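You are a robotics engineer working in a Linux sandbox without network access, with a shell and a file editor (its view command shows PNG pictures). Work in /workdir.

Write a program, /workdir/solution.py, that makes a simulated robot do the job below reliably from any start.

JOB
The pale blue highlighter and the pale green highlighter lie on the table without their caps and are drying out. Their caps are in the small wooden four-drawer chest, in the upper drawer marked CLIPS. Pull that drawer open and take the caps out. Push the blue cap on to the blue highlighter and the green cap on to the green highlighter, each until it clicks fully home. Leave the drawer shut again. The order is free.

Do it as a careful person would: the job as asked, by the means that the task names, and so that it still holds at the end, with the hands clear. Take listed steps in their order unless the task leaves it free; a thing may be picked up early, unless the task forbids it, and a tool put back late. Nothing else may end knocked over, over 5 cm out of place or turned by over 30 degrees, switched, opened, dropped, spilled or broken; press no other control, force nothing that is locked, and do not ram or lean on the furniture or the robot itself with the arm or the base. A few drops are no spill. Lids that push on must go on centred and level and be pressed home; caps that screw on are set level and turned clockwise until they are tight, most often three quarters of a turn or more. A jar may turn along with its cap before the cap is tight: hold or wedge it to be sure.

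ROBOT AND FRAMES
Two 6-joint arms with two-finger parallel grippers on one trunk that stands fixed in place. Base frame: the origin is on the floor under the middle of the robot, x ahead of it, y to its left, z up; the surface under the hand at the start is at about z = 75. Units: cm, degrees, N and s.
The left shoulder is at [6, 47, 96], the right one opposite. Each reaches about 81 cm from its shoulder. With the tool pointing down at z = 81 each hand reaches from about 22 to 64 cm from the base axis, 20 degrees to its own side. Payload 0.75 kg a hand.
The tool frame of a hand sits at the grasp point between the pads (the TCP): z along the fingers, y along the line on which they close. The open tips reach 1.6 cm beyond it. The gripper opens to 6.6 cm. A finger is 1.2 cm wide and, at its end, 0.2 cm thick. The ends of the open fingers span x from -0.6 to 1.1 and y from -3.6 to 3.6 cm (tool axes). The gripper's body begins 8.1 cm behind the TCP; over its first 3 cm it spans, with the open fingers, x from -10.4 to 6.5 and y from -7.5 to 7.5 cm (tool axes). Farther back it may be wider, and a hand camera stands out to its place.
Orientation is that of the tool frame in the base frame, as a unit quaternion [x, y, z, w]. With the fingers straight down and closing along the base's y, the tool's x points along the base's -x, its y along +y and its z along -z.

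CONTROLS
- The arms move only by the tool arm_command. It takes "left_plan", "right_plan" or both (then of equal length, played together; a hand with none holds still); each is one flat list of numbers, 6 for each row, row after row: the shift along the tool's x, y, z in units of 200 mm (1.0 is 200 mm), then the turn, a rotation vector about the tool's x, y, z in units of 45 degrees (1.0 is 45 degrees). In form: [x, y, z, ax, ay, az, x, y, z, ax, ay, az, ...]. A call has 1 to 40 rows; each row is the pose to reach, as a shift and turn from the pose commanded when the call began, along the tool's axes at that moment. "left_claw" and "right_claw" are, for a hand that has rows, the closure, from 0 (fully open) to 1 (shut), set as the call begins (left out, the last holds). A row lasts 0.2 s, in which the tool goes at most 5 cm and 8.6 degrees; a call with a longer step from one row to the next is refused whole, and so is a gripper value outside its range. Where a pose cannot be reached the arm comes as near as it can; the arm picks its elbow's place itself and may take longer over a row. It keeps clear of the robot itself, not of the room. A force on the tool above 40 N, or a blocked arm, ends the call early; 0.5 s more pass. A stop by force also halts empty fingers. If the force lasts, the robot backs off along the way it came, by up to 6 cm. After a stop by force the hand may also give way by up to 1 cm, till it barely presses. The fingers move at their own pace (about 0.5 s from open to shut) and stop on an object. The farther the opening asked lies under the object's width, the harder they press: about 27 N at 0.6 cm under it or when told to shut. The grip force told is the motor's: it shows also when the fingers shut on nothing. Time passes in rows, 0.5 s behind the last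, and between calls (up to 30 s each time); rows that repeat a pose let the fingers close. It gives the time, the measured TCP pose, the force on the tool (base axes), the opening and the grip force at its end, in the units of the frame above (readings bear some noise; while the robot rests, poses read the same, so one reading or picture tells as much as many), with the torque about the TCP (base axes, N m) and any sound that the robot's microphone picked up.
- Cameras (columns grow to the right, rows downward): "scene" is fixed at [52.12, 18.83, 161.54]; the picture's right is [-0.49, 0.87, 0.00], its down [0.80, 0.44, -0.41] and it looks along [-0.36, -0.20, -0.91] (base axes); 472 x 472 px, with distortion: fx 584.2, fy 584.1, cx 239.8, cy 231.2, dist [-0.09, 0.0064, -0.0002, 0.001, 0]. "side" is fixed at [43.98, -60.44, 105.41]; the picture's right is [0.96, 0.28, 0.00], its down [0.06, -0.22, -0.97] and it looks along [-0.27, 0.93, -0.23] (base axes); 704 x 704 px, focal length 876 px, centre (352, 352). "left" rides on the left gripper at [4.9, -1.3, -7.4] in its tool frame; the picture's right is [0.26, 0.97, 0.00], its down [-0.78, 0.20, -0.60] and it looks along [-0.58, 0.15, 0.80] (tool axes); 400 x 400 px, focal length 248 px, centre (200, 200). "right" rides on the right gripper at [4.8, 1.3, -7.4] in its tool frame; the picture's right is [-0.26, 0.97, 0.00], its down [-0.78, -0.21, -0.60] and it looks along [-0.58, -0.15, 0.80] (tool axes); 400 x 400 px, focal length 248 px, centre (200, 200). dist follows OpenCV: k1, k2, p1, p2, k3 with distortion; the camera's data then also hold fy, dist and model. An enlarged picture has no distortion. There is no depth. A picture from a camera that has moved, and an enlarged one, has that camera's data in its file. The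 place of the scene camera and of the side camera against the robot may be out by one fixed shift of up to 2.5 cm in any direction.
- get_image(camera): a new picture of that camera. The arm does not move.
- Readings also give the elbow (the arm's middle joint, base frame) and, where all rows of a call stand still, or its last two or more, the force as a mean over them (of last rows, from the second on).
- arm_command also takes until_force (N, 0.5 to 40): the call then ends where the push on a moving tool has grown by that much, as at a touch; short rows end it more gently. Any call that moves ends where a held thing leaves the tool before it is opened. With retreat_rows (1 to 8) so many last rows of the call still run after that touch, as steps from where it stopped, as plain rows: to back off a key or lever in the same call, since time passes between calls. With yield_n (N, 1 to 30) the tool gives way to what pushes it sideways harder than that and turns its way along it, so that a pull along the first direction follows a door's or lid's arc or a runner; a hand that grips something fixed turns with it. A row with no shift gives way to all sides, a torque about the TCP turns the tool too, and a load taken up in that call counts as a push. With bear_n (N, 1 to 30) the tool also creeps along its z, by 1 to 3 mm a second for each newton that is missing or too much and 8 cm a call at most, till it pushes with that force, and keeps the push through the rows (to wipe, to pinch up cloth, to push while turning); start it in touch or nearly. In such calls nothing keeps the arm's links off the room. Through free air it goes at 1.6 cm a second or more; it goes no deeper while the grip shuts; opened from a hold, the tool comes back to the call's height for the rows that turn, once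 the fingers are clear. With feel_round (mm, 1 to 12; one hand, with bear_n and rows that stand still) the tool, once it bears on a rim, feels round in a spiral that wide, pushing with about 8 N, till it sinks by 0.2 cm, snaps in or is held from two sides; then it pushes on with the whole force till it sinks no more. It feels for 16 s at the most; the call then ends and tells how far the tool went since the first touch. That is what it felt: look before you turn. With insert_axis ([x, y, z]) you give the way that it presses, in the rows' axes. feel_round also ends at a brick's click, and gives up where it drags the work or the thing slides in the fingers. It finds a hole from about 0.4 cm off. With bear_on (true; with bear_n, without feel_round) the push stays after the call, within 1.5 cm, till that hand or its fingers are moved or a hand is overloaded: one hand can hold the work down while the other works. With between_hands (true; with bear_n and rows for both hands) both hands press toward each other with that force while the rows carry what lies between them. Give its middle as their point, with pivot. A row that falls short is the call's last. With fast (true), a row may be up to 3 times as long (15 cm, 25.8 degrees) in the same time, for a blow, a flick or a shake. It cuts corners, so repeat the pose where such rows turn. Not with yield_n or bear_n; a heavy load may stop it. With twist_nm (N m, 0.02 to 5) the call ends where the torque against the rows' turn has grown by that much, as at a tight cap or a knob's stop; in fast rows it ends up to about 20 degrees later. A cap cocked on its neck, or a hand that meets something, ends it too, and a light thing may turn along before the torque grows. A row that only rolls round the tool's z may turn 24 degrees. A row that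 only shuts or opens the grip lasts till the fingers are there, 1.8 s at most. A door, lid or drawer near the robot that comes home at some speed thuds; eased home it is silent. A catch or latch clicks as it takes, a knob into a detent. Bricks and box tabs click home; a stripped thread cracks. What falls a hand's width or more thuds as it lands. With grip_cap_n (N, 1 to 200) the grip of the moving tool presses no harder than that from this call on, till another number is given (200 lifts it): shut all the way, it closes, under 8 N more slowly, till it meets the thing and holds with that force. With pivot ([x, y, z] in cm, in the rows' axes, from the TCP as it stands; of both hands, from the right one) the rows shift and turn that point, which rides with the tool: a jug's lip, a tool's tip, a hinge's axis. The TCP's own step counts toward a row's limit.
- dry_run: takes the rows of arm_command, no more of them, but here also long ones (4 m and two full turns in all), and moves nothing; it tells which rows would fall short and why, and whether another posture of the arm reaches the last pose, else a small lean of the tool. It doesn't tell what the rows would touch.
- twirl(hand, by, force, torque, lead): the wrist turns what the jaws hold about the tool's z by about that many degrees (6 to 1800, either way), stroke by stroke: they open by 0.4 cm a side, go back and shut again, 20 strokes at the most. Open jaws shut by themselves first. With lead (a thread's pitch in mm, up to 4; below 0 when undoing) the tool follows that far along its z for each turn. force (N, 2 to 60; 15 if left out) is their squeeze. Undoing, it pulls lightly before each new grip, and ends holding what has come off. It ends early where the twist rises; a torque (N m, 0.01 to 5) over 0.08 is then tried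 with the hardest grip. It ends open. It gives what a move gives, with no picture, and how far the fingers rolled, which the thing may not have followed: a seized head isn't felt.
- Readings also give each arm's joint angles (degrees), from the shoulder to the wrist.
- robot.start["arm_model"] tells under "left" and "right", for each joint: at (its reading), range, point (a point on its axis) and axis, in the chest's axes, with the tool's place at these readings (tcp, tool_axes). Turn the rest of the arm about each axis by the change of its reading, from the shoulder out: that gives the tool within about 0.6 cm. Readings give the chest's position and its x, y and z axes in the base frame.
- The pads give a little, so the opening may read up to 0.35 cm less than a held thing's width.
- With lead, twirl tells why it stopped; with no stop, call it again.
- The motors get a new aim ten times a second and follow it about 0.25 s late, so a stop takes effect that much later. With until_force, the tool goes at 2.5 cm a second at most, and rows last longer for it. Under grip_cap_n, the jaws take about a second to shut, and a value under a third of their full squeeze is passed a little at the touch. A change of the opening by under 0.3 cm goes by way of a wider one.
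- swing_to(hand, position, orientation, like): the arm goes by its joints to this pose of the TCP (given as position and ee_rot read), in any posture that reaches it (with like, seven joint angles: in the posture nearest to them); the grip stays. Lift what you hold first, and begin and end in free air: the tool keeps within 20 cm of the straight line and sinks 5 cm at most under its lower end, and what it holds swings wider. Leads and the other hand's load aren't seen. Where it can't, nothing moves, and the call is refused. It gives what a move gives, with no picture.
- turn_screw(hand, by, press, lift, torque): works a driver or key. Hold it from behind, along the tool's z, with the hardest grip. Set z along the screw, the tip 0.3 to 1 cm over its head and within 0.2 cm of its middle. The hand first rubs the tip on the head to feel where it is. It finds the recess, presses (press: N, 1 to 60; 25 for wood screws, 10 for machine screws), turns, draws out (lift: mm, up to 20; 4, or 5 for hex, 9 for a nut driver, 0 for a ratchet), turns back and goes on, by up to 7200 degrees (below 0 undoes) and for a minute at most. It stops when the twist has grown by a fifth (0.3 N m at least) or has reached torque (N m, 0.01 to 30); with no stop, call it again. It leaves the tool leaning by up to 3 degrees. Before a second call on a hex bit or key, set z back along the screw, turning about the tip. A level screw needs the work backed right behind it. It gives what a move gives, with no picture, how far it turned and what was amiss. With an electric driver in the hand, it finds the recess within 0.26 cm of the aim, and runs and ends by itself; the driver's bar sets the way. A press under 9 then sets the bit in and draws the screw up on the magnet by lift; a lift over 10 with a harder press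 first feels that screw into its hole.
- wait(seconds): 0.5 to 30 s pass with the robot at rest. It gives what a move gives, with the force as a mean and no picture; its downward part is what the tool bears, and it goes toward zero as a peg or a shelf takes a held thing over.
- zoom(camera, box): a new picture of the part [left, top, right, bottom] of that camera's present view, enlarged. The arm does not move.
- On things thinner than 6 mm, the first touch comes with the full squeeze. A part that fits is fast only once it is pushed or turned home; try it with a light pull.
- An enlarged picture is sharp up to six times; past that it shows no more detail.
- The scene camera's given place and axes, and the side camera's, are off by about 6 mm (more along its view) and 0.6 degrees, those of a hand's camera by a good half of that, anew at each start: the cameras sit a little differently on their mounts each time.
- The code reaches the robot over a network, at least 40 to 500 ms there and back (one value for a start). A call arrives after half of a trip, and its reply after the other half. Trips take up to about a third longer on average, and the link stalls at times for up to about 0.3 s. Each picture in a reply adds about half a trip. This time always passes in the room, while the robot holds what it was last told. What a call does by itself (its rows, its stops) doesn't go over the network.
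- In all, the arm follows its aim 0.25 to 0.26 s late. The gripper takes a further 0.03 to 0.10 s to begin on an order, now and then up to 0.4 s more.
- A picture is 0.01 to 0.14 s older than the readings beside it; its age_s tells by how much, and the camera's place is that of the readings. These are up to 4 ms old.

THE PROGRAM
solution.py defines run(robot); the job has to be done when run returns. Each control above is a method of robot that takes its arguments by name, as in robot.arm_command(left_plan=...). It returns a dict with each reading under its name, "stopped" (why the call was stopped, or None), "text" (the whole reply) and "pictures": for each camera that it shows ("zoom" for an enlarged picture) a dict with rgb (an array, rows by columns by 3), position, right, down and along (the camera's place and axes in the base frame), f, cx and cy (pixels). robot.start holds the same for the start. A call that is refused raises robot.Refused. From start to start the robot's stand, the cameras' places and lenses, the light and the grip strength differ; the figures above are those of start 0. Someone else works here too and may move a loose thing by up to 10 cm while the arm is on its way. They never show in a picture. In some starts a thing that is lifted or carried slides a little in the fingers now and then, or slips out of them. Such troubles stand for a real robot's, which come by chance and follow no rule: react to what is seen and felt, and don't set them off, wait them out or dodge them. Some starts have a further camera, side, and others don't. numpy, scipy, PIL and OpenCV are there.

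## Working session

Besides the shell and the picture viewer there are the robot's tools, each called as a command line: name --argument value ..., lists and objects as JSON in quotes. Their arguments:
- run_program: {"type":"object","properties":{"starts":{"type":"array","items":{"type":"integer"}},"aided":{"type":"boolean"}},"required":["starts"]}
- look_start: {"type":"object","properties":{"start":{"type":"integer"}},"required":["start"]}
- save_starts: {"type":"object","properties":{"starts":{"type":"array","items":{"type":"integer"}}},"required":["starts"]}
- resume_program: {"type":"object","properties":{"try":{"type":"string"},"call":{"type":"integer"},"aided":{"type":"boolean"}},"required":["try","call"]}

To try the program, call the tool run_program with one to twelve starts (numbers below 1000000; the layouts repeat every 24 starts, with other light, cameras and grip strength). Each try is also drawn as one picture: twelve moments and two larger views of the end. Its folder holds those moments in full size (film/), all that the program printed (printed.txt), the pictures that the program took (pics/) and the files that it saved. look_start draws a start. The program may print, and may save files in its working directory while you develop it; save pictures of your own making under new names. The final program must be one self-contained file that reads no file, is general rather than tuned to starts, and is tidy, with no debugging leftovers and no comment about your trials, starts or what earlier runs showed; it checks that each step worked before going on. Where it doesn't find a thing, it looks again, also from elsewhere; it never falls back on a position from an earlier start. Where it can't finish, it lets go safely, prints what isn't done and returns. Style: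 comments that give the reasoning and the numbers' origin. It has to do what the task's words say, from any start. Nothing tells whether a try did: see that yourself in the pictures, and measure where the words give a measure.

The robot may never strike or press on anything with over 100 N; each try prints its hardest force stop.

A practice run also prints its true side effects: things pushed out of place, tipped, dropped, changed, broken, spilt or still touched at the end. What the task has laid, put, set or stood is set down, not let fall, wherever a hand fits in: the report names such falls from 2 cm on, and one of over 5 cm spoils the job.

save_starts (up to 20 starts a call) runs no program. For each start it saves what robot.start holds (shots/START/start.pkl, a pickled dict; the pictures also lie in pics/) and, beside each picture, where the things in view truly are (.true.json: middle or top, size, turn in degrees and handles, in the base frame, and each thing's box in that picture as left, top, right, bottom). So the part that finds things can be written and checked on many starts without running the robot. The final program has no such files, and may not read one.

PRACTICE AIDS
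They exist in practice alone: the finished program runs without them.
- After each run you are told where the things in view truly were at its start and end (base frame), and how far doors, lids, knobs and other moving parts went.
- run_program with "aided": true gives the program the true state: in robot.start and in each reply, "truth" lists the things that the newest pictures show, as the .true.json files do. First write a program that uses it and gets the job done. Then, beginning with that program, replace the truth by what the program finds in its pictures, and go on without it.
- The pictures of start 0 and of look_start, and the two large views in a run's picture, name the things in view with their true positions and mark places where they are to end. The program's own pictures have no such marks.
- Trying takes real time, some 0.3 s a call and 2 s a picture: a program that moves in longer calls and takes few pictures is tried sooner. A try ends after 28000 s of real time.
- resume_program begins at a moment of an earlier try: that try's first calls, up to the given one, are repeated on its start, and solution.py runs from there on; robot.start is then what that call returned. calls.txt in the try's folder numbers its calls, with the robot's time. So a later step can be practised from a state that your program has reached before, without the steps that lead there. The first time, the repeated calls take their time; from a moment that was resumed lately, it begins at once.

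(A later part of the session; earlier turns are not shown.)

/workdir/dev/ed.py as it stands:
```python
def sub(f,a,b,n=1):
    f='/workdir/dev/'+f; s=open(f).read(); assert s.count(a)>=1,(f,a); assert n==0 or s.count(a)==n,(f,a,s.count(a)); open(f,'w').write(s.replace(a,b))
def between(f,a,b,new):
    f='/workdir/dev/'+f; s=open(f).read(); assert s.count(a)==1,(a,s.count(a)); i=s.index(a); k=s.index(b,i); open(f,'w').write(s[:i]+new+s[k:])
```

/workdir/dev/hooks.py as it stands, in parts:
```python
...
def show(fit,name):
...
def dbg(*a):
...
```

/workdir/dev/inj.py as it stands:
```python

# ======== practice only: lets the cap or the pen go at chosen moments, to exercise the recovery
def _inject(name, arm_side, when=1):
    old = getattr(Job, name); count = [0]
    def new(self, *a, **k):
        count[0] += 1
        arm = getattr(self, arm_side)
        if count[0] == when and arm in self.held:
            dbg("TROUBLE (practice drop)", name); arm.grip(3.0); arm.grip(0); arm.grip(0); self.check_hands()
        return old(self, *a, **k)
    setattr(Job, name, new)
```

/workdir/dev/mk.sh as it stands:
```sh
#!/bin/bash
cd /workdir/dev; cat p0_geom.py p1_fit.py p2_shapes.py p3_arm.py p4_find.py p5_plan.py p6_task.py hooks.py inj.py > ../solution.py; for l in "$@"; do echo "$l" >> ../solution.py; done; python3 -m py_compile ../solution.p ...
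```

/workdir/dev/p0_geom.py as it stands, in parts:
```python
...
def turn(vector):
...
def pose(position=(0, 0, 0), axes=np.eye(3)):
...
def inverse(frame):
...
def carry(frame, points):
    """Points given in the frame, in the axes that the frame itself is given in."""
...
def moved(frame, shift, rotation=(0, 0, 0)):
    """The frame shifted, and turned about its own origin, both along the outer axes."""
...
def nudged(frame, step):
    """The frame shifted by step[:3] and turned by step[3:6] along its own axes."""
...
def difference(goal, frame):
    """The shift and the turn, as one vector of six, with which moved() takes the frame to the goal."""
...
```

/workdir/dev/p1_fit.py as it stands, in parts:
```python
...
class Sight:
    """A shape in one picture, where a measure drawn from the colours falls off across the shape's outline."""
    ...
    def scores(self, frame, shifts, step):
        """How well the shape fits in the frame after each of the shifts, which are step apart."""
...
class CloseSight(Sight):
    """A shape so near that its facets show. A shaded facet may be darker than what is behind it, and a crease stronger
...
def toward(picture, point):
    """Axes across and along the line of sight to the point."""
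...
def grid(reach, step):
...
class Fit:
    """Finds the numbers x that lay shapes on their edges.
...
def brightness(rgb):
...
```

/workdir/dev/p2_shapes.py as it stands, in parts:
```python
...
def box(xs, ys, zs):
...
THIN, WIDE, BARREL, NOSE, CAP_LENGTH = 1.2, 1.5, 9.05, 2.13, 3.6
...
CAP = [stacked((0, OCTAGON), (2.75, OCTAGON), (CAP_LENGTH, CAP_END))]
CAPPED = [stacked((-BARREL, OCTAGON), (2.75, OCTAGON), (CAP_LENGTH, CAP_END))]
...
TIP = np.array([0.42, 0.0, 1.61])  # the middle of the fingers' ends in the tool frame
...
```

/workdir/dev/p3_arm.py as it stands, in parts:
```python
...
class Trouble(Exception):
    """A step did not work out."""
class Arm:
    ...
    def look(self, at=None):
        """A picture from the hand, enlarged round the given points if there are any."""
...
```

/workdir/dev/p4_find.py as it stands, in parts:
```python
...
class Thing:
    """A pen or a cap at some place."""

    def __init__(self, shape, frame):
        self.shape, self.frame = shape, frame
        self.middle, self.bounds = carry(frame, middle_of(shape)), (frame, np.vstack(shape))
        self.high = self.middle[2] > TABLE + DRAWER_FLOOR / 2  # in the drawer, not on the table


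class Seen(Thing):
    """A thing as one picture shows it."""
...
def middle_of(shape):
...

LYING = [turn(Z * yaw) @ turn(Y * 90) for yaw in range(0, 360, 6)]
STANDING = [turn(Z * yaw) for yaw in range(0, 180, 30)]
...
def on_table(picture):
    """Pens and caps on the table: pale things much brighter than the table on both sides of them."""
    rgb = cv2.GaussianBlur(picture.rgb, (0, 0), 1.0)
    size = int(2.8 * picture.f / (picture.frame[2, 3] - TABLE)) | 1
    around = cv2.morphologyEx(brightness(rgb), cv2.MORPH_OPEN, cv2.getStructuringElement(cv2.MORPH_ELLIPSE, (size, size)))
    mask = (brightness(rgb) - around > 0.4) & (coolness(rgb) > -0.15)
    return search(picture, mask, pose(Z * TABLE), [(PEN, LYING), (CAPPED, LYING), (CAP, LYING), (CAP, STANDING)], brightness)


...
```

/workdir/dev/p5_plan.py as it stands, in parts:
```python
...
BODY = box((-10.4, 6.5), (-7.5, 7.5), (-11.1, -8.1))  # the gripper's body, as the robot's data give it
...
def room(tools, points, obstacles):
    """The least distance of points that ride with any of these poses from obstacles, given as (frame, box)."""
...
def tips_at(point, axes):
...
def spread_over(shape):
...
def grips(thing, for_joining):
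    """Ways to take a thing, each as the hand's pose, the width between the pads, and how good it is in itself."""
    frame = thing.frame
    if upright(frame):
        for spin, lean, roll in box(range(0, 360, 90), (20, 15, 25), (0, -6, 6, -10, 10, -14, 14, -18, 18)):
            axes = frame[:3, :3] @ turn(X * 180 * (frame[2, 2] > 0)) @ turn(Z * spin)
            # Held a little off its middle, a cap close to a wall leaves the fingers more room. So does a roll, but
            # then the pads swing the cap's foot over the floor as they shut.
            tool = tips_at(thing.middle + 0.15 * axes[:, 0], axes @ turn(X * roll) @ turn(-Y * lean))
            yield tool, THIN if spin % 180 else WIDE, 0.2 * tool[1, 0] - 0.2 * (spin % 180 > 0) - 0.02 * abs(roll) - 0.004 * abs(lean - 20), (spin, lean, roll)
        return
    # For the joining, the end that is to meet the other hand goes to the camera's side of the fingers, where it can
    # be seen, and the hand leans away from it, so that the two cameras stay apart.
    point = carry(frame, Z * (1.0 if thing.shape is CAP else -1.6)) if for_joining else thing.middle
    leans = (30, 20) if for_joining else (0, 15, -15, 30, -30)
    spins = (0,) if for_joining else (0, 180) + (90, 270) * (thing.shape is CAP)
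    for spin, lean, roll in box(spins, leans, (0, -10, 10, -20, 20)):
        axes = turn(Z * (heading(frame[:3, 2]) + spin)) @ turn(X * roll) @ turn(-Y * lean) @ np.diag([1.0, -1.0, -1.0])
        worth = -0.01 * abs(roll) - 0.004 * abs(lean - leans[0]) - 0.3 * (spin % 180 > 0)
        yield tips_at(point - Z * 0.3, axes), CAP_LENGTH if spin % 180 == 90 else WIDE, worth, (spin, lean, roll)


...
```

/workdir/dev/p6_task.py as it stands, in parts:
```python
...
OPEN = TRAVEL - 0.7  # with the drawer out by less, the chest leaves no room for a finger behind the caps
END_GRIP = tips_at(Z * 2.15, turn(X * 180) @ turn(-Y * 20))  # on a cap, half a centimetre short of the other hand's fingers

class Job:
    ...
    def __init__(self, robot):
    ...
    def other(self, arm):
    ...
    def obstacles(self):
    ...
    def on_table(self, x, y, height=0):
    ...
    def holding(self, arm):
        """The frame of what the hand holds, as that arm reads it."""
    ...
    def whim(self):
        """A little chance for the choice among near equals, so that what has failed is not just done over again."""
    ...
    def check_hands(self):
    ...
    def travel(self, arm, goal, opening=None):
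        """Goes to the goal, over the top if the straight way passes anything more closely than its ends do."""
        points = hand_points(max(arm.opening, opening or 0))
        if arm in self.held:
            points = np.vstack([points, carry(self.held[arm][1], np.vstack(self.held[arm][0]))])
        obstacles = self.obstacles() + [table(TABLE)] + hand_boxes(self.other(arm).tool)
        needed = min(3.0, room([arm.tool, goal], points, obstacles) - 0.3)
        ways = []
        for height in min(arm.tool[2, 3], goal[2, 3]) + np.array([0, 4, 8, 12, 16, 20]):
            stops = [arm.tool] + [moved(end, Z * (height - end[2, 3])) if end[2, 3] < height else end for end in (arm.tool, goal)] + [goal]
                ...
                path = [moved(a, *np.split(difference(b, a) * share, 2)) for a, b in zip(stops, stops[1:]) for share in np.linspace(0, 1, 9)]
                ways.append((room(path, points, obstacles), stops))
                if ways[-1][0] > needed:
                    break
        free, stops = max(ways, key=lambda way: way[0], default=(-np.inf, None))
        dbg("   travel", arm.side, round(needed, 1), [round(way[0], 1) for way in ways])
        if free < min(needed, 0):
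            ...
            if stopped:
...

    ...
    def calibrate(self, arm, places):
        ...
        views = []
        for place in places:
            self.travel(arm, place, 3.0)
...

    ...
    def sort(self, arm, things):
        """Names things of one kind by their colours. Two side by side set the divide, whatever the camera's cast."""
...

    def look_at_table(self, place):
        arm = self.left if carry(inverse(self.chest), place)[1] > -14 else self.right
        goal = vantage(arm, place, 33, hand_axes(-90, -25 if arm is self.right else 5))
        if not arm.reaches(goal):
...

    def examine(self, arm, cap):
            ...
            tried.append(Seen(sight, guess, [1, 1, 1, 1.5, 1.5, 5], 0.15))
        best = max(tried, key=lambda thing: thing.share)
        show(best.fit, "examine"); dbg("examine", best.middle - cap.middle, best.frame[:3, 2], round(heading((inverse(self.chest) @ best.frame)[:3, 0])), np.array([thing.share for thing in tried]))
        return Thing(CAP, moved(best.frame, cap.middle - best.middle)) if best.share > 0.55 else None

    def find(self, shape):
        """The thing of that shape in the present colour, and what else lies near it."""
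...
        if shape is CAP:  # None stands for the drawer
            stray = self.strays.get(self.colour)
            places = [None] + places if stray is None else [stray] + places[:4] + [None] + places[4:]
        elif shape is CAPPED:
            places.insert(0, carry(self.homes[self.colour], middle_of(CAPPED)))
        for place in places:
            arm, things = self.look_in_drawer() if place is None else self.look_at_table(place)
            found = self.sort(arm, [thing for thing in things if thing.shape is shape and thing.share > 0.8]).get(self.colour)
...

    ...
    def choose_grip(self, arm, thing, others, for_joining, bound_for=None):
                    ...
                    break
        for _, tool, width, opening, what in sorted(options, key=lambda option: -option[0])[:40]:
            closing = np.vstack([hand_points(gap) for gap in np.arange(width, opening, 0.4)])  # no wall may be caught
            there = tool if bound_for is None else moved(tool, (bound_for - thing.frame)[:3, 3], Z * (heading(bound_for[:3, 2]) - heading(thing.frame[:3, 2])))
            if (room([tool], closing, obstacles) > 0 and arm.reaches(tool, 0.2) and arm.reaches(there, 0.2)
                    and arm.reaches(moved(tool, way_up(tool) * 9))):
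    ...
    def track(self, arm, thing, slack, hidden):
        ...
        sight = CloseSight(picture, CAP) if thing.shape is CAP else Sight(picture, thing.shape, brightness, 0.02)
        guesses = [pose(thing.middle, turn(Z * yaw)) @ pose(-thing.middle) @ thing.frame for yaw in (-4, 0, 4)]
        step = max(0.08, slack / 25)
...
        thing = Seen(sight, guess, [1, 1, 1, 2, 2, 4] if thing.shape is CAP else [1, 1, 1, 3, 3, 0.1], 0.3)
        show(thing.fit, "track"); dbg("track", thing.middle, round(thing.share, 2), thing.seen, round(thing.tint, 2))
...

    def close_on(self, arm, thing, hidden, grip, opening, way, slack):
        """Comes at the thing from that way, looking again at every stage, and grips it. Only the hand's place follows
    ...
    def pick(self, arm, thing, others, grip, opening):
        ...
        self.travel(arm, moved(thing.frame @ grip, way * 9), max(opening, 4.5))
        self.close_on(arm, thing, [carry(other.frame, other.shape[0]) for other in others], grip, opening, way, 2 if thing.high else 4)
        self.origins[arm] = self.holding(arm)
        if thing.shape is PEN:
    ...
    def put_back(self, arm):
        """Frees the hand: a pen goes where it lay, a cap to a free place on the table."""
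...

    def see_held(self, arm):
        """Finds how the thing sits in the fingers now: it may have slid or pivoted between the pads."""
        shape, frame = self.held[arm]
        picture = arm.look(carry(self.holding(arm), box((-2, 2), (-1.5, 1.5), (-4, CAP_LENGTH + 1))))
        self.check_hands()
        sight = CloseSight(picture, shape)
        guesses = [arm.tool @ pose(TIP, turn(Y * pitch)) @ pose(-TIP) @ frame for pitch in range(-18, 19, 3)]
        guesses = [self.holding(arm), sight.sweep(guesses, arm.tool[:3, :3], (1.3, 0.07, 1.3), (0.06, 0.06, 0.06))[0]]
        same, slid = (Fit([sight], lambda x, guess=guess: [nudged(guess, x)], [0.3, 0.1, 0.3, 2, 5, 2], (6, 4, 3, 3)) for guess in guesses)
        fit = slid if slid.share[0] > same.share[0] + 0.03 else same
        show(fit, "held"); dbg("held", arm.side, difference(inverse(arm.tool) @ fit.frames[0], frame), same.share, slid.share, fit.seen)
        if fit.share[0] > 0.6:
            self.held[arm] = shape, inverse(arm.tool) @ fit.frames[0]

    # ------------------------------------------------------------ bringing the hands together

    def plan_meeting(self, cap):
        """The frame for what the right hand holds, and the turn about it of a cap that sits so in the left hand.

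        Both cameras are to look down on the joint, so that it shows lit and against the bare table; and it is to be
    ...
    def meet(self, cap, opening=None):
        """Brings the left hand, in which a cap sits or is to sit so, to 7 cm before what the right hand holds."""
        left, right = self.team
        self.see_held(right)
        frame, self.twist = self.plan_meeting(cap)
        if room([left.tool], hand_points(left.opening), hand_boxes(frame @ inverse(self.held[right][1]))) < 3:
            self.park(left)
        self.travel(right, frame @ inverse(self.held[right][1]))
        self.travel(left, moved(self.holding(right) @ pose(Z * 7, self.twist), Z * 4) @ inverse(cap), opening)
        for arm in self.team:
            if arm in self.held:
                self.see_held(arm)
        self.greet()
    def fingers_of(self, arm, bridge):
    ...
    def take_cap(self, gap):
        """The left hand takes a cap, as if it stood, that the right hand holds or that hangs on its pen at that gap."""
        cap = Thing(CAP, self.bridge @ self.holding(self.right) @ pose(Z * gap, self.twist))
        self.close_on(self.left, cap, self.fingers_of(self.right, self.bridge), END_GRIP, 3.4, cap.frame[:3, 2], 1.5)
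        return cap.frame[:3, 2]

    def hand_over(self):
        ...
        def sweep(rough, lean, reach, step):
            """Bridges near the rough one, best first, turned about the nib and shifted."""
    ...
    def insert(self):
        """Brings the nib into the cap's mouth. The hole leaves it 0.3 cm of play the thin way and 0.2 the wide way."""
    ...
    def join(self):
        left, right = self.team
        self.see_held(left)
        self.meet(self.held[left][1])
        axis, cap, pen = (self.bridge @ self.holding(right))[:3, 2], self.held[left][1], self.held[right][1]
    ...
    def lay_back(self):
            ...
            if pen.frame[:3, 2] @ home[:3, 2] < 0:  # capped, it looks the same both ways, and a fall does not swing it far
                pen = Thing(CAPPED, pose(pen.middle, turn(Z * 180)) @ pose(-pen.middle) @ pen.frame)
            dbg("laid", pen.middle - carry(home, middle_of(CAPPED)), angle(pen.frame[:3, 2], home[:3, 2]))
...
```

```bash
cd /workdir/dev && python3 - <<'EOF'
from ed import *
# hand-over margins
sub('p6_task.py','END_GRIP = tips_at(Z * 2.15, turn(X * 180) @ turn(-Y * 20))  # on a cap, half a centimetre short of the other hand\'s fingers',
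 'END_GRIP = tips_at(Z * 2.3, turn(X * 180) @ turn(-Y * 20))  # on a cap, a centimetre short of the other hand\'s fingers')
sub('p5_plan.py','Z * (1.0 if thing.shape is CAP else -1.6)','Z * (0.7 if thing.shape is CAP else -1.6)')
sub('p6_task.py','''        cap = Thing(CAP, self.bridge @ self.holding(self.right) @ pose(Z * gap, self.twist))
        self.close_on(self.left, cap, self.fingers_of(self.right, self.bridge), END_GRIP, 3.4, cap.frame[:3, 2], 1.5)
''','''        cap = Thing(CAP, self.bridge @ self.holding(self.right) @ pose(Z * gap, self.twist))
        grip = moved(END_GRIP, Z * 0.15 * self.whim())
        self.close_on(self.left, cap, self.fingers_of(self.right, self.bridge), grip, 3.4, cap.frame[:3, 2], 1.5)
''')
# which end is which
sub('p4_find.py','''LYING = [''','''def end_for_end(shape):
    return pose(middle_of(shape), turn(X * 180)) @ pose(-middle_of(shape))


def swung(thing, yaws):
    """The thing's frame turned about the vertical through its middle."""
    return [pose(thing.middle, turn(Z * yaw)) @ pose(-thing.middle) @ thing.frame for yaw in yaws]


LYING = [''')
sub('p6_task.py','pen = Thing(CAPPED, pose(pen.middle, turn(Z * 180)) @ pose(-pen.middle) @ pen.frame)','pen = Thing(CAPPED, pen.frame @ end_for_end(CAPPED))')
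sub('p6_task.py','''        guesses = [pose(thing.middle, turn(Z * yaw)) @ pose(-thing.middle) @ thing.frame for yaw in (-4, 0, 4)]
        step = max(0.08, slack / 25)
        guess = sight.sweep(guesses, toward(picture, thing.middle), (slack, slack, min(slack, 2)), (step, step, max(0.3, slack / 6)))[0]
''','''        guess = sight.sweep(swung(thing, (-4, 0, 4)), toward(picture, thing.middle), [slack] * 3, (0.08, 0.08, 0.3))[0]
''')
between('p6_task.py','    def see_held(self, arm):','    # ------------------------------------------------------------ bringing','''    def see_held(self, arm):
        """Finds how the thing sits in the fingers now: it may have slid or pivoted between the pads."""
        shape, frame = self.held[arm]
        picture = arm.look(carry(self.holding(arm), box((-2, 2), (-1.5, 1.5), (-4, CAP_LENGTH + 1))))
        self.check_hands()
        sight, guesses = CloseSight(picture, shape), [self.holding(arm)]
        # The ends of a cap that lay on its side are told apart more surely from here than they were from above.
        for start in [frame] + [frame @ end_for_end(CAP)] * (shape is CAP and arm is self.right):
            pivoted = [arm.tool @ pose(TIP, turn(Y * pitch)) @ pose(-TIP) @ start for pitch in range(-18, 19, 3)]
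            guesses.append(sight.sweep(pivoted, arm.tool[:3, :3], (1.3, 0.07, 1.3), (0.06, 0.06, 0.06))[0])
        fits = [Fit([sight], lambda x, guess=guess: [nudged(guess, x)], [0.3, 0.1, 0.3, 2, 5, 2], (6, 4, 3, 3)) for guess in guesses]
        fit = max(fits, key=lambda fit: fit.overall - 0.03 * fits.index(fit))
        show(fit, "held"); dbg("held", arm.side, difference(inverse(arm.tool) @ fit.frames[0], frame), np.array([fit.overall for fit in fits]), fit.seen)
        if fit.overall > 0.6:
            self.held[arm] = shape, inverse(arm.tool) @ fit.frames[0]
            if fit in fits[2:]:
                self.origins[arm] = self.origins[arm] @ end_for_end(CAP)

''')
sub('p6_task.py','''        left, right = self.team
        self.meet(inverse(END_GRIP), 3.4)
''','''        left, right = self.team
        self.see_held(right)
        if self.held[right][1][0, 2] < 0:
            self.put_back(right)
            raise Trouble("the cap was taken up the wrong way round")
        self.meet(inverse(END_GRIP), 3.4)
''')
sub('p6_task.py','''        left, right = self.team
        self.see_held(right)
        frame, self.twist''','''        left, right = self.team
        frame, self.twist''')
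sub('p6_task.py','''        self.see_held(left)
        self.meet(self.held[left][1])''','''        for arm in self.team:
            self.see_held(arm)
        self.meet(self.held[left][1])''')
sub('p6_task.py','''        best = max(tried, key=lambda thing: thing.share)
''','''        # A fit that has moved far has taken a shadow for part of the cap. In doubt, it lies the way that is easy to take.
        best = max(tried, key=lambda thing: thing.share - 0.03 * np.linalg.norm(thing.middle - cap.middle) + 0.02 * thing.frame[1, 2])
''')
# table search
sub('p4_find.py','size = int(2.8 * picture.f','size = int(3.8 * picture.f')
sub('p4_find.py','''    mask = (brightness(rgb) - around > 0.4)''','''    mask = (brightness(rgb) - around > 0.4)''')
between('p6_task.py','    def find(self, shape):','        for place in places:','''    def find(self, shape):
        """The thing of that shape in the present colour, and what else lies near it."""
        # The first view takes in all the bare table beside the chest; the others show what the fingers hid, and beyond.
        places = [self.on_table(x, y) for x, y in ((-0.5, -23), (-8, -17), (-8, -30), (6, -26), (-3, -40), (-3, -54), (-8, -6), (-8, 6))]
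        last = self.strays.get(self.colour) if shape is CAP else carry(self.homes[self.colour], Z * -3) if shape is CAPPED else None
        if last is not None:  # the left hand has the poorer view, and must shut the drawer first
            places.sort(key=lambda place: np.linalg.norm(place - last) + 8 * (self.looker(place) is self.left))
        if shape is CAP:
            places.insert(0 if last is None else 4, None)  # the drawer
''')
sub('p6_task.py','''    def look_at_table(self, place):
        arm = self.left if carry(inverse(self.chest), place)[1] > -14 else self.right
''','''    def looker(self, place):
        return self.left if carry(inverse(self.chest), place)[1] > -14 else self.right

    def look_at_table(self, place):
        arm = self.looker(place)
''')
# realign
sub('p6_task.py','''    def close_on(self''','''    def realign(self, arm, things):
        """Things on the table as the arm reads them from here. From another posture it misread them all alike, by up to 5 cm."""
        first, picture = things[0], arm.look()
        together = [carry(inverse(first.frame) @ thing.frame, solid) for thing in things for solid in thing.shape]
        sight = Sight(picture, together, brightness, 0.02)
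        guess = sight.sweep(swung(first, range(-6, 7, 3)), toward(picture, first.middle), (6, 6, 2), (0.2, 0.2, 1))[0]
        found = Seen(sight, guess, [1, 1, 1, 3, 3, 3], 0.4)
        show(found.fit, "realign"); dbg("realign", difference(found.frame, first.frame), round(found.share, 2), found.seen, round(found.tint, 2), round(first.tint, 2))
        if found.share < 0.75 or abs(found.tint - first.tint) > 0.15:  # the two colours' tints are 0.25 apart
            raise Trouble("it is no longer where it was seen")
        shift = carry(found.frame, middle_of(first.shape)) - first.middle
        return [Thing(thing.shape, moved(thing.frame, shift)) for thing in things]

    def close_on(self''')
sub('p6_task.py','''        self.close_on(arm, thing, [carry(other.frame, other.shape[0]) for other in others], grip, opening, way, 2 if thing.high else 4)
''','''        if not thing.high:
            thing, *others = self.realign(arm, [thing] + others)
        self.close_on(arm, thing, [carry(other.frame, other.shape[0]) for other in others], grip, opening, way, 2 if thing.high else 1.2)
''')
sub('p4_find.py','''    def __init__(self, shape, frame):
        self.shape, self.frame = shape, frame
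''','''    def __init__(self, shape, frame, tint=np.nan):
        self.shape, self.frame, self.tint = shape, frame, tint
''')
sub('p6_task.py','return Thing(CAP, moved(best.frame, cap.middle - best.middle)) if','return Thing(CAP, moved(best.frame, cap.middle - best.middle), cap.tint) if')
sub('p6_task.py','pen = Thing(CAPPED, pen.frame @ end_for_end(CAPPED))','pen = Thing(CAPPED, pen.frame @ end_for_end(CAPPED), pen.tint)')
# room for the right hand's body
sub('p6_task.py','''            if (room([tool], closing, obstacles) > 0 and arm.reaches''','''            # The chest's place comes from the left arm, and the two arms' readings differ by up to 3 cm.
            clear = arm is self.left or room([tool], spread_over([BODY]), self.obstacles()) > 3
            if (clear and room([tool], closing, obstacles) > 0 and arm.reaches''')
sub('p6_task.py','''key=lambda option: -option[0])[:40]:''','''key=lambda option: -option[0])[:80]:''')
between('p6_task.py','''                ways.append((room(path, points, obstacles), stops))''','''        dbg("   travel"''','''                free = room(path, points, obstacles)
                if np.linalg.norm(difference(goal, arm.tool)[3:]) > 40:  # the body swings wide, and may not do so in a tight place
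                    free = min(free, room(path[9:18], points, self.obstacles()) - 3 + needed)
                ways.append((free, stops))
                if free > needed:
                    break
        free, stops = max(ways, key=lambda way: way[0], default=(-np.inf, None))
''')
EOF
sed -n '/def travel/,/opening = None$/p' p6_task.py
```

```text
    def travel(self, arm, goal, opening=None):
        """Goes to the goal, over the top if the straight way passes anything more closely than its ends do."""
        points = hand_points(max(arm.opening, opening or 0))
        if arm in self.held:
            points = np.vstack([points, carry(self.held[arm][1], np.vstack(self.held[arm][0]))])
        obstacles = self.obstacles() + [table(TABLE)] + hand_boxes(self.other(arm).tool)
        needed = min(3.0, room([arm.tool, goal], points, obstacles) - 0.3)
        ways = []
        for height in min(arm.tool[2, 3], goal[2, 3]) + np.array([0, 4, 8, 12, 16, 20]):
            stops = [arm.tool] + [moved(end, Z * (height - end[2, 3])) if end[2, 3] < height else end for end in (arm.tool, goal)] + [goal]
            if all(arm.route(stop, 5.0) for stop in stops[1:]):
                path = [moved(a, *np.split(difference(b, a) * share, 2)) for a, b in zip(stops, stops[1:]) for share in np.linspace(0, 1, 9)]
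                free = room(path, points, obstacles)
                if np.linalg.norm(difference(goal, arm.tool)[3:]) > 40:  # the body swings wide, and may not do so in a tight place
                    free = min(free, room(path[9:18], points, self.obstacles()) - 3 + needed)
                ways.append((free, stops))
                if free > needed:
                    break
        free, stops = max(ways, key=lambda way: way[0], default=(-np.inf, None))
        dbg("   travel", arm.side, round(needed, 1), [round(way[0], 1) for way in ways])
        if free < min(needed, 0):
            raise Trouble(f"there is no free way for the {arm.side} arm")
        for stop in [stop for before, stop in zip(stops, stops[1:]) if stop is not before]:
            stopped = arm.move(stop, 2.5, opening)["stopped"]
            self.check_hands()
            if stopped:
                raise Trouble(f"the {arm.side} arm was stopped on its way")
            opening = None
```

```bash
cd /workdir/dev && python3 - <<'EOF'
from ed import *
between('p6_task.py','''                free = room(path, points, obstacles)''','''        dbg("   travel"''','''                free = room(path, points, obstacles)
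                # Turning far, the hand's body swings wide; so the way across must then be well clear.
                swing = room(path[9:18], points, self.obstacles()) if np.linalg.norm(difference(goal, arm.tool)[3:]) > 40 else np.inf
                ways.append((min(free - needed, swing - 3), free, stops))
                if ways[-1][0] > 0:
                    break
        _, free, stops = max(ways, key=lambda way: way[0], default=(0, -np.inf, None))
''')
sub('p6_task.py','[round(way[0], 1) for way in ways]','[round(way[1], 1) for way in ways]')
between('p6_task.py','    def realign(self','    def close_on(self','''    def realign(self, arm, things):
        """Things on the table as the arm reads them from here. From another posture it misread them all alike, by up to 5 cm."""
        picture = arm.look()
        sights = [Sight(picture, thing.shape, brightness, 0.02) for thing in things]
        shifts = grid((6, 6, 2), (0.25, 0.25, 1)) @ toward(picture, things[0].middle).T
        shift = shifts[sum(sight.scores(thing.frame, shifts, 0.5) for sight, thing in zip(sights, things)).argmax()]
        for sight, thing in zip(sights, things):
            found = Seen(sight, moved(thing.frame, shift), [1, 1, 1, 5, 3, 3], 0.7)
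            show(found.fit, "realign"); dbg("realign", shift, found.middle - thing.middle - shift, round(found.share, 2), found.seen, round(found.tint, 2), round(thing.tint, 2))
            if thing is not things[0] and (found.seen < 30 or thing.shape is CAP):  # too little shows to judge by
                yield Thing(thing.shape, moved(thing.frame, shift))
            elif found.share < 0.7 or abs(found.tint - thing.tint) > 0.15:  # the two colours' tints are 0.25 apart
                raise Trouble("things no longer lie as they were seen")
            else:
                yield Thing(thing.shape, moved(thing.frame, found.middle - thing.middle))

''')
EOF
./mk.sh '_inject("greet","left")'
```

```text
1795 ../solution.py
```

run_program --starts '[1,2,3,4,13]' --aided true

```text
start 1: the program ran to its end; ended at 636 s after 414 calls; force stops 0; side effects: none; picture: runs/028_start1/film.png
truly, at the start (base frame, cm): clips drawer middle [39.8, 10.6, 85.0], slid to 0.03 (shut 0.0, open 11.0); highlighter middle [28.0, -9.4, 75.6], turned -90.0 degrees; highlighter middle [38.0, -9.4, 75.6], turned -90.0 degrees; dial middle [41.0, 22.2, 94.8], turned to 0.0 degrees (shut 0.0, open 355.0); timer middle [41.0, 22.2, 91.7], turned -90.0 degrees; tapes drawer middle [39.8, 22.8, 85.0], slid to 0.04 (shut 0.0, open 11.0); trinket dish middle [41.0, 11.7, 91.2], turned -90.0 degrees; desk chest middle [41.0, 16.7, 82.5], turned -90.0 degrees; erasers drawer middle [39.8, 22.8, 77.8], slid to 0.0 (shut 0.0, open 11.0); badges drawer middle [39.8, 10.6, 77.8], slid to 0.0 (shut 0.0, open 11.0); tape dispenser middle [61.0, 16.5, 78.6], turned -4.0 degrees; zebra bookmark middle [53.3, -12.2, 76.5], turned -90.0 degrees; rubber stamp middle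 [50.0, 49.0, 78.9], turned -90.0 degrees; bird bookmark middle [55.2, -6.6, 76.5], turned -90.0 degrees; wrapped craft mat middle [53.1, -23.9, 75.1], turned -91.0 degrees; wrapped notebook middle [57.4, -10.1, 75.8], turned -90.0 degrees
truly, at the end (base frame, cm): clips drawer middle [40.5, 11.0, 85.0], slid to 0.0 (shut 0.0, open 11.0); highlighter middle [27.8, -9.2, 75.6], turned 180.0 degrees; highlighter middle [38.0, -9.3, 75.6], turned -179.0 degrees; trinket dish middle [41.5, 12.1, 91.2], turned -89.0 degrees; timer middle [41.3, 22.5, 91.7], turned -89.0 degrees; dial middle [41.3, 22.5, 94.8], turned to 0.0 degrees (shut 0.0, open 355.0); desk chest middle [41.5, 17.1, 82.5], turned -89.0 degrees; tapes drawer middle [40.1, 23.2, 85.0], slid to 0.07 (shut 0.0, open 11.0); badges drawer middle [40.3, 11.0, 77.8], slid to 0.16 (shut 0.0, open 11.0); erasers drawer middle [40.2, 23.2, 77.8], slid to 0.04 (shut 0.0, open 11.0); highlighter cap middle [27.9, -3.8, 75.6], turned -1.0 degrees; highlighter cap middle [38.0, -3.9, 75.6], turned 179.0 degrees; zebra bookmark middle [53.3, -12.2, 76.5], turned -90.0 degrees; bird bookmark middle [55.2, -6.6, 76.5], turned -90.0 degrees; wrapped notebook middle [57.4, -10.1, 75.8], turned -90.0 degrees; glitter pen middle [56.8, -19.2, 75.6], turned 180.0 degrees
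truly, parts that move: clips drawer slides from 0 (shut) to 110 (open) mm: 0.3 at the start, -0 to 109.9 on the way, 0 at the end; dial turns from 0 (shut) to 355 (open) degrees: 0 at the start, 0 to 0 on the way, 0 at the end; tapes drawer slides from 0 (shut) to 110 (open) mm: 0.4 at the start, 0.3 to 0.7 on the way, 0.7 at the end; erasers drawer slides from 0 (shut) to 110 (open) mm: 0 at the start, 0 to 0.4 on the way, 0.4 at the end; badges drawer slides from 0 (shut) to 110 (open) mm: 0 at the start, 0 to 1.6 on the way, 1.6 at the end
Setback: it slipped out of the left hand.
Both caps are on and the drawer is shut.

start 2: the program ran to its end; ended at 1278 s after 726 calls; force stops 0; side effects: highlighter blue/cap tipped; picture: runs/028_start2/film.png
truly, at the start (base frame, cm): clips drawer middle [49.7, 10.7, 85.0], slid to 0.03 (shut 0.0, open 11.0); highlighter middle [38.0, -9.3, 75.6], turned -90.0 degrees; highlighter middle [48.0, -9.3, 75.6], turned -90.0 degrees; dial middle [51.0, 22.2, 94.8], turned to 0.0 degrees (shut 0.0, open 355.0); timer middle [51.0, 22.2, 91.7], turned -90.0 degrees; trinket dish middle [51.0, 11.8, 91.2], turned -90.0 degrees; tapes drawer middle [49.7, 22.9, 85.0], slid to 0.04 (shut 0.0, open 11.0); desk chest middle [51.0, 16.7, 82.5], turned -90.0 degrees; erasers drawer middle [49.8, 22.8, 77.8], slid to 0.0 (shut 0.0, open 11.0); badges drawer middle [49.8, 10.6, 77.8], slid to 0.0 (shut 0.0, open 11.0); zebra bookmark middle [63.3, -12.1, 76.5], turned -90.0 degrees; wrapped craft mat middle [63.1, -23.9, 75.1], turned -91.0 degrees; bird bookmark middle [65.2, -6.5, 76.5], turned -90.0 degrees; glitter pen middle [66.8, -19.2, 75.6], turned 180.0 degrees; wrapped notebook middle [67.4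, -10.1, 75.8], turned -90.0 degrees; bear sticky note pack middle [62.6, -33.0, 75.2], turned -90.0 degrees
truly, at the end (base frame, cm): clips drawer middle [50.1, 10.1, 85.0], slid to 0.0 (shut 0.0, open 11.0); highlighter middle [37.7, -9.8, 76.4], turned -134.0 degrees; highlighter middle [48.3, -9.2, 75.6], turned 3.0 degrees; trinket dish middle [51.2, 11.3, 91.2], turned -88.0 degrees; timer middle [50.9, 21.7, 91.7], turned -88.0 degrees; dial middle [50.9, 21.7, 94.8], turned to 0.0 degrees (shut 0.0, open 355.0); desk chest middle [51.1, 16.2, 82.5], turned -88.0 degrees; tapes drawer middle [49.7, 22.3, 85.0], slid to 0.03 (shut 0.0, open 11.0); badges drawer middle [50.1, 10.1, 77.8], slid to 0.02 (shut 0.0, open 11.0); erasers drawer middle [49.7, 22.3, 77.8], slid to 0.0 (shut 0.0, open 11.0); zebra bookmark middle [63.3, -12.1, 76.5], turned -90.0 degrees; highlighter cap middle [48.0, -3.8, 75.6], turned 3.0 degrees; bird bookmark middle [65.2, -6.5, 76.5], turned -90.0 degrees; highlighter cap middle [38.5, -8.0, 75.6], turned 38.0 degrees; wrapped notebook middle [67.4, -10.1, 75.8], turned -90.0 degrees; glitter pen middle [66.8, -19.2, 75.6], turned 180.0 degrees
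truly, parts that move: clips drawer slides from 0 (shut) to 110 (open) mm: 0.3 at the start, -0 to 110 on the way, 0 at the end; dial turns from 0 (shut) to 355 (open) degrees: 0 at the start, 0 to 0 on the way, 0 at the end; tapes drawer slides from 0 (shut) to 110 (open) mm: 0.4 at the start, 0.3 to 0.4 on the way, 0.3 at the end; erasers drawer slides from 0 (shut) to 110 (open) mm: 0 at the start, 0 to 0.1 on the way, 0 at the end; badges drawer slides from 0 (shut) to 110 (open) mm: 0 at the start, 0 to 0.2 on the way, 0.2 at the end
Setback: things no longer lie as they were seen.
Setback: things no longer lie as they were seen.
Setback: it slipped out of the left hand.
Setback: the blue cap was not found.
Setback: things no longer lie as they were seen.
Setback: things no longer lie as they were seen.
Setback: the blue cap was not found.
Setback: the blue cap was not found.
Setback: the blue cap was not found.
Setback: the blue cap was not found.
Not done: the blue highlighter is not capped.

start 3: the program ran to its end; ended at 607 s after 413 calls; force stops 0; side effects: none; picture: runs/028_start3/film.png
truly, at the start (base frame, cm): clips drawer middle [44.8, 5.6, 85.0], slid to 0.03 (shut 0.0, open 11.0); highlighter middle [33.0, -14.4, 75.6], turned -90.0 degrees; highlighter middle [43.0, -14.4, 75.6], turned -90.0 degrees; dial middle [46.0, 17.2, 94.8], turned to 0.0 degrees (shut 0.0, open 355.0); timer middle [46.0, 17.2, 91.7], turned -90.0 degrees; trinket dish middle [46.0, 6.7, 91.2], turned -90.0 degrees; tapes drawer middle [44.7, 17.8, 85.0], slid to 0.04 (shut 0.0, open 11.0); desk chest middle [46.0, 11.7, 82.5], turned -90.0 degrees; erasers drawer middle [44.8, 17.8, 77.8], slid to 0.0 (shut 0.0, open 11.0); badges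 drawer middle [44.8, 5.6, 77.8], slid to 0.0 (shut 0.0, open 11.0); zebra bookmark middle [58.3, -17.2, 76.5], turned -90.0 degrees; bird bookmark middle [60.2, -11.6, 76.5], turned -90.0 degrees; wrapped craft mat middle [58.1, -28.9, 75.1], turned -91.0 degrees; glitter pen middle [61.8, -24.2, 75.6], turned 180.0 degrees; wrapped notebook middle [62.4, -15.1, 75.8], turned -90.0 degrees; pencil middle [64.2, -23.2, 75.4], turned -180.0 degrees
truly, at the end (base frame, cm): clips drawer middle [44.9, 5.4, 85.0], slid to 0.0 (shut 0.0, open 11.0); highlighter middle [30.7, -23.9, 75.6], turned 1.0 degrees; highlighter middle [43.3, -13.9, 75.6], turned 0.0 degrees; trinket dish middle [46.0, 6.5, 91.2], turned -89.0 degrees; timer middle [45.9, 17.0, 91.7], turned -89.0 degrees; dial middle [45.9, 17.0, 94.8], turned to 0.0 degrees (shut 0.0, open 355.0); desk chest middle [46.0, 11.5, 82.5], turned -89.0 degrees; tapes drawer middle [44.6, 17.6, 85.0], slid to 0.05 (shut 0.0, open 11.0); badges drawer middle [44.9, 5.4, 77.8], slid to 0.0 (shut 0.0, open 11.0); erasers drawer middle [44.7, 17.6, 77.8], slid to 0.03 (shut 0.0, open 11.0); highlighter cap middle [43.3, -8.6, 75.6], turned 0.0 degrees; zebra bookmark middle [58.3, -17.2, 76.5], turned -90.0 degrees; bird bookmark middle [60.2, -11.6, 76.5], turned -90.0 degrees; wrapped notebook middle [62.4, -15.1, 75.8], turned -90.0 degrees; glitter pen middle [61.8, -24.2, 75.6], turned 180.0 degrees; wrapped craft mat middle [58.1, -28.9, 75.1], turned -91.0 degrees
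truly, parts that move: clips drawer slides from 0 (shut) to 110 (open) mm: 0.3 at the start, -0 to 109.3 on the way, 0 at the end; dial turns from 0 (shut) to 355 (open) degrees: 0 at the start, 0 to 0 on the way, 0 at the end; tapes drawer slides from 0 (shut) to 110 (open) mm: 0.4 at the start, 0.3 to 0.5 on the way, 0.5 at the end; erasers drawer slides from 0 (shut) to 110 (open) mm: 0 at the start, 0 to 0.3 on the way, 0.3 at the end; badges drawer slides from 0 (shut) to 110 (open) mm: 0 at the start, 0 to 0 on the way, 0 at the end
Setback: it is no longer where it was seen.
Setback: it slipped out of the left hand.
Setback: it slipped out of the right hand.
Both caps are on and the drawer is shut.

start 4: the program ran to its end; ended at 632 s after 351 calls; force stops 0; side effects: highlighter blue/cap tipped; picture: runs/028_start4/film.png
truly, at the start (base frame, cm): clips drawer middle [44.8, 10.6, 85.0], slid to 0.03 (shut 0.0, open 11.0); highlighter middle [33.0, -9.4, 75.6], turned -90.0 degrees; highlighter middle [43.0, -9.4, 75.6], turned -90.0 degrees; dial middle [46.0, 22.2, 94.8], turned to 0.0 degrees (shut 0.0, open 355.0); timer middle [46.0, 22.2, 91.7], turned -90.0 degrees; trinket dish middle [46.0, 11.7, 91.2], turned -90.0 degrees; tapes drawer middle [44.8, 22.8, 85.0], slid to 0.04 (shut 0.0, open 11.0); desk chest middle [46.0, 16.7, 82.5], turned -90.0 degrees; zebra bookmark middle [58.3, -12.2, 76.5], turned -90.0 degrees; wrapped craft mat middle [58.1, -23.9, 75.1], turned -91.0 degrees; erasers drawer middle [44.8, 22.8, 77.8], slid to 0.0 (shut 0.0, open 11.0); bird bookmark middle [60.2, -6.6, 76.5], turned -90.0 degrees; glitter pen middle [61.8, -19.2, 75.6], turned 180.0 degrees; wrapped notebook middle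 [62.4, -10.1, 75.8], turned -90.0 degrees; badges drawer middle [44.8, 10.6, 77.8], slid to 0.0 (shut 0.0, open 11.0); pencil middle [64.2, -18.2, 75.4], turned -180.0 degrees
truly, at the end (base frame, cm): clips drawer middle [44.4, 10.9, 85.0], slid to 0.0 (shut 0.0, open 11.0); highlighter middle [33.5, -9.1, 75.6], turned -91.0 degrees; highlighter middle [43.0, -9.4, 75.6], turned -1.0 degrees; trinket dish middle [45.6, 12.0, 91.2], turned -92.0 degrees; highlighter cap middle [29.6, 7.3, 75.6], turned 100.0 degrees; timer middle [46.1, 22.4, 91.7], turned -93.0 degrees; dial middle [46.1, 22.4, 94.8], turned to 0.0 degrees (shut 0.0, open 355.0); desk chest middle [45.8, 16.9, 82.5], turned -92.0 degrees; badges drawer middle [44.4, 10.9, 77.8], slid to 0.07 (shut 0.0, open 11.0); tapes drawer middle [44.9, 23.1, 85.0], slid to 0.01 (shut 0.0, open 11.0); erasers drawer middle [44.9, 23.1, 77.8], slid to 0.0 (shut 0.0, open 11.0); highlighter cap middle [43.2, -4.1, 75.6], turned -1.0 degrees; zebra bookmark middle [58.3, -12.2, 76.5], turned -90.0 degrees; bird bookmark middle [60.2, -6.6, 76.5], turned -90.0 degrees; wrapped notebook middle [62.4, -10.1, 75.8], turned -90.0 degrees; wrapped craft mat middle [58.1, -23.9, 75.1], turned -91.0 degrees
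truly, parts that move: clips drawer slides from 0 (shut) to 110 (open) mm: 0.3 at the start, -0 to 110 on the way, 0 at the end; dial turns from 0 (shut) to 355 (open) degrees: 0 at the start, 0 to 0 on the way, 0 at the end; tapes drawer slides from 0 (shut) to 110 (open) mm: 0.4 at the start, 0.1 to 0.4 on the way, 0.1 at the end; erasers drawer slides from 0 (shut) to 110 (open) mm: 0 at the start, 0 to 0 on the way, 0 at the end; badges drawer slides from 0 (shut) to 110 (open) mm: 0 at the start, 0 to 0.7 on the way, 0.7 at the end
Setback: it slipped out of the left hand.
Setback: there is no room for the fingers.
Setback: there is no room for the fingers.
Setback: there is no room for the fingers.
Setback: there is no room for the fingers.
Setback: there is no room for the fingers.
Setback: there is no room for the fingers.
Setback: there is no room for the fingers.
Setback: there is no room for the fingers.
Setback: there is no room for the fingers.
Not done: the blue highlighter is not capped.

start 13: the program ran to its end; ended at 848 s after 512 calls; force stops 0; side effects: none; picture: runs/028_start13/film.png
truly, at the start (base frame, cm): clips drawer middle [44.8, 5.6, 85.0], slid to 0.03 (shut 0.0, open 11.0); highlighter middle [33.0, -14.4, 75.6], turned -90.0 degrees; highlighter middle [43.0, -14.4, 75.6], turned -90.0 degrees; dial middle [46.0, 17.2, 94.8], turned to 0.0 degrees (shut 0.0, open 355.0); timer middle [46.0, 17.2, 91.7], turned -90.0 degrees; trinket dish middle [46.0, 6.7, 91.2], turned -90.0 degrees; tapes drawer middle [44.7, 17.8, 85.0], slid to 0.04 (shut 0.0, open 11.0); desk chest middle [46.0, 11.7, 82.5], turned -90.0 degrees; erasers drawer middle [44.8, 17.8, 77.8], slid to 0.0 (shut 0.0, open 11.0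); badges drawer middle [44.8, 5.6, 77.8], slid to 0.0 (shut 0.0, open 11.0); zebra bookmark middle [58.3, -17.2, 76.5], turned -90.0 degrees; bird bookmark middle [60.2, -11.6, 76.5], turned -90.0 degrees; wrapped craft mat middle [58.1, -28.9, 75.1], turned -91.0 degrees; tape dispenser middle [66.0, 11.5, 78.6], turned -4.0 degrees; wrapped notebook middle [62.4, -15.1, 75.8], turned -90.0 degrees; glitter pen middle [61.8, -24.2, 75.6], turned 180.0 degrees
truly, at the end (base frame, cm): clips drawer middle [44.9, 5.6, 85.0], slid to 0.0 (shut 0.0, open 11.0); highlighter middle [33.0, -14.4, 75.6], turned -174.0 degrees; highlighter middle [43.2, -14.0, 75.6], turned 2.0 degrees; trinket dish middle [46.0, 6.8, 91.2], turned -90.0 degrees; timer middle [46.0, 17.2, 91.7], turned -90.0 degrees; dial middle [46.0, 17.2, 94.8], turned to 0.0 degrees (shut 0.0, open 355.0); desk chest middle [46.0, 11.7, 82.5], turned -90.0 degrees; tapes drawer middle [44.8, 17.8, 85.0], slid to 0.04 (shut 0.0, open 11.0); badges drawer middle [44.8, 5.6, 77.8], slid to 0.02 (shut 0.0, open 11.0); highlighter cap middle [32.5, -9.1, 75.6], turned 5.0 degrees; erasers drawer middle [44.8, 17.8, 77.8], slid to 0.01 (shut 0.0, open 11.0); highlighter cap middle [43.0, -8.6, 75.6], turned 2.0 degrees; zebra bookmark middle [58.3, -17.2, 76.5], turned -90.0 degrees; bird bookmark middle [60.2, -11.6, 76.5], turned -90.0 degrees; wrapped notebook middle [62.4, -15.1, 75.8], turned -90.0 degrees; glitter pen middle [61.8, -24.2, 75.6], turned 180.0 degrees
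truly, parts that move: clips drawer slides from 0 (shut) to 110 (open) mm: 0.3 at the start, -0 to 110 on the way, 0 at the end; dial turns from 0 (shut) to 355 (open) degrees: 0 at the start, 0 to 0 on the way, 0 at the end; tapes drawer slides from 0 (shut) to 110 (open) mm: 0.4 at the start, 0.3 to 0.4 on the way, 0.4 at the end; erasers drawer slides from 0 (shut) to 110 (open) mm: 0 at the start, 0 to 0.1 on the way, 0.1 at the end; badges drawer slides from 0 (shut) to 110 (open) mm: 0 at the start, 0 to 0.2 on the way, 0.2 at the end
Setback: things no longer lie as they were seen.
Setback: it slipped out of the left hand.
Setback: there is no room for the fingers.
Setback: there is no room for the fingers.
Both caps are on and the drawer is shut.
```

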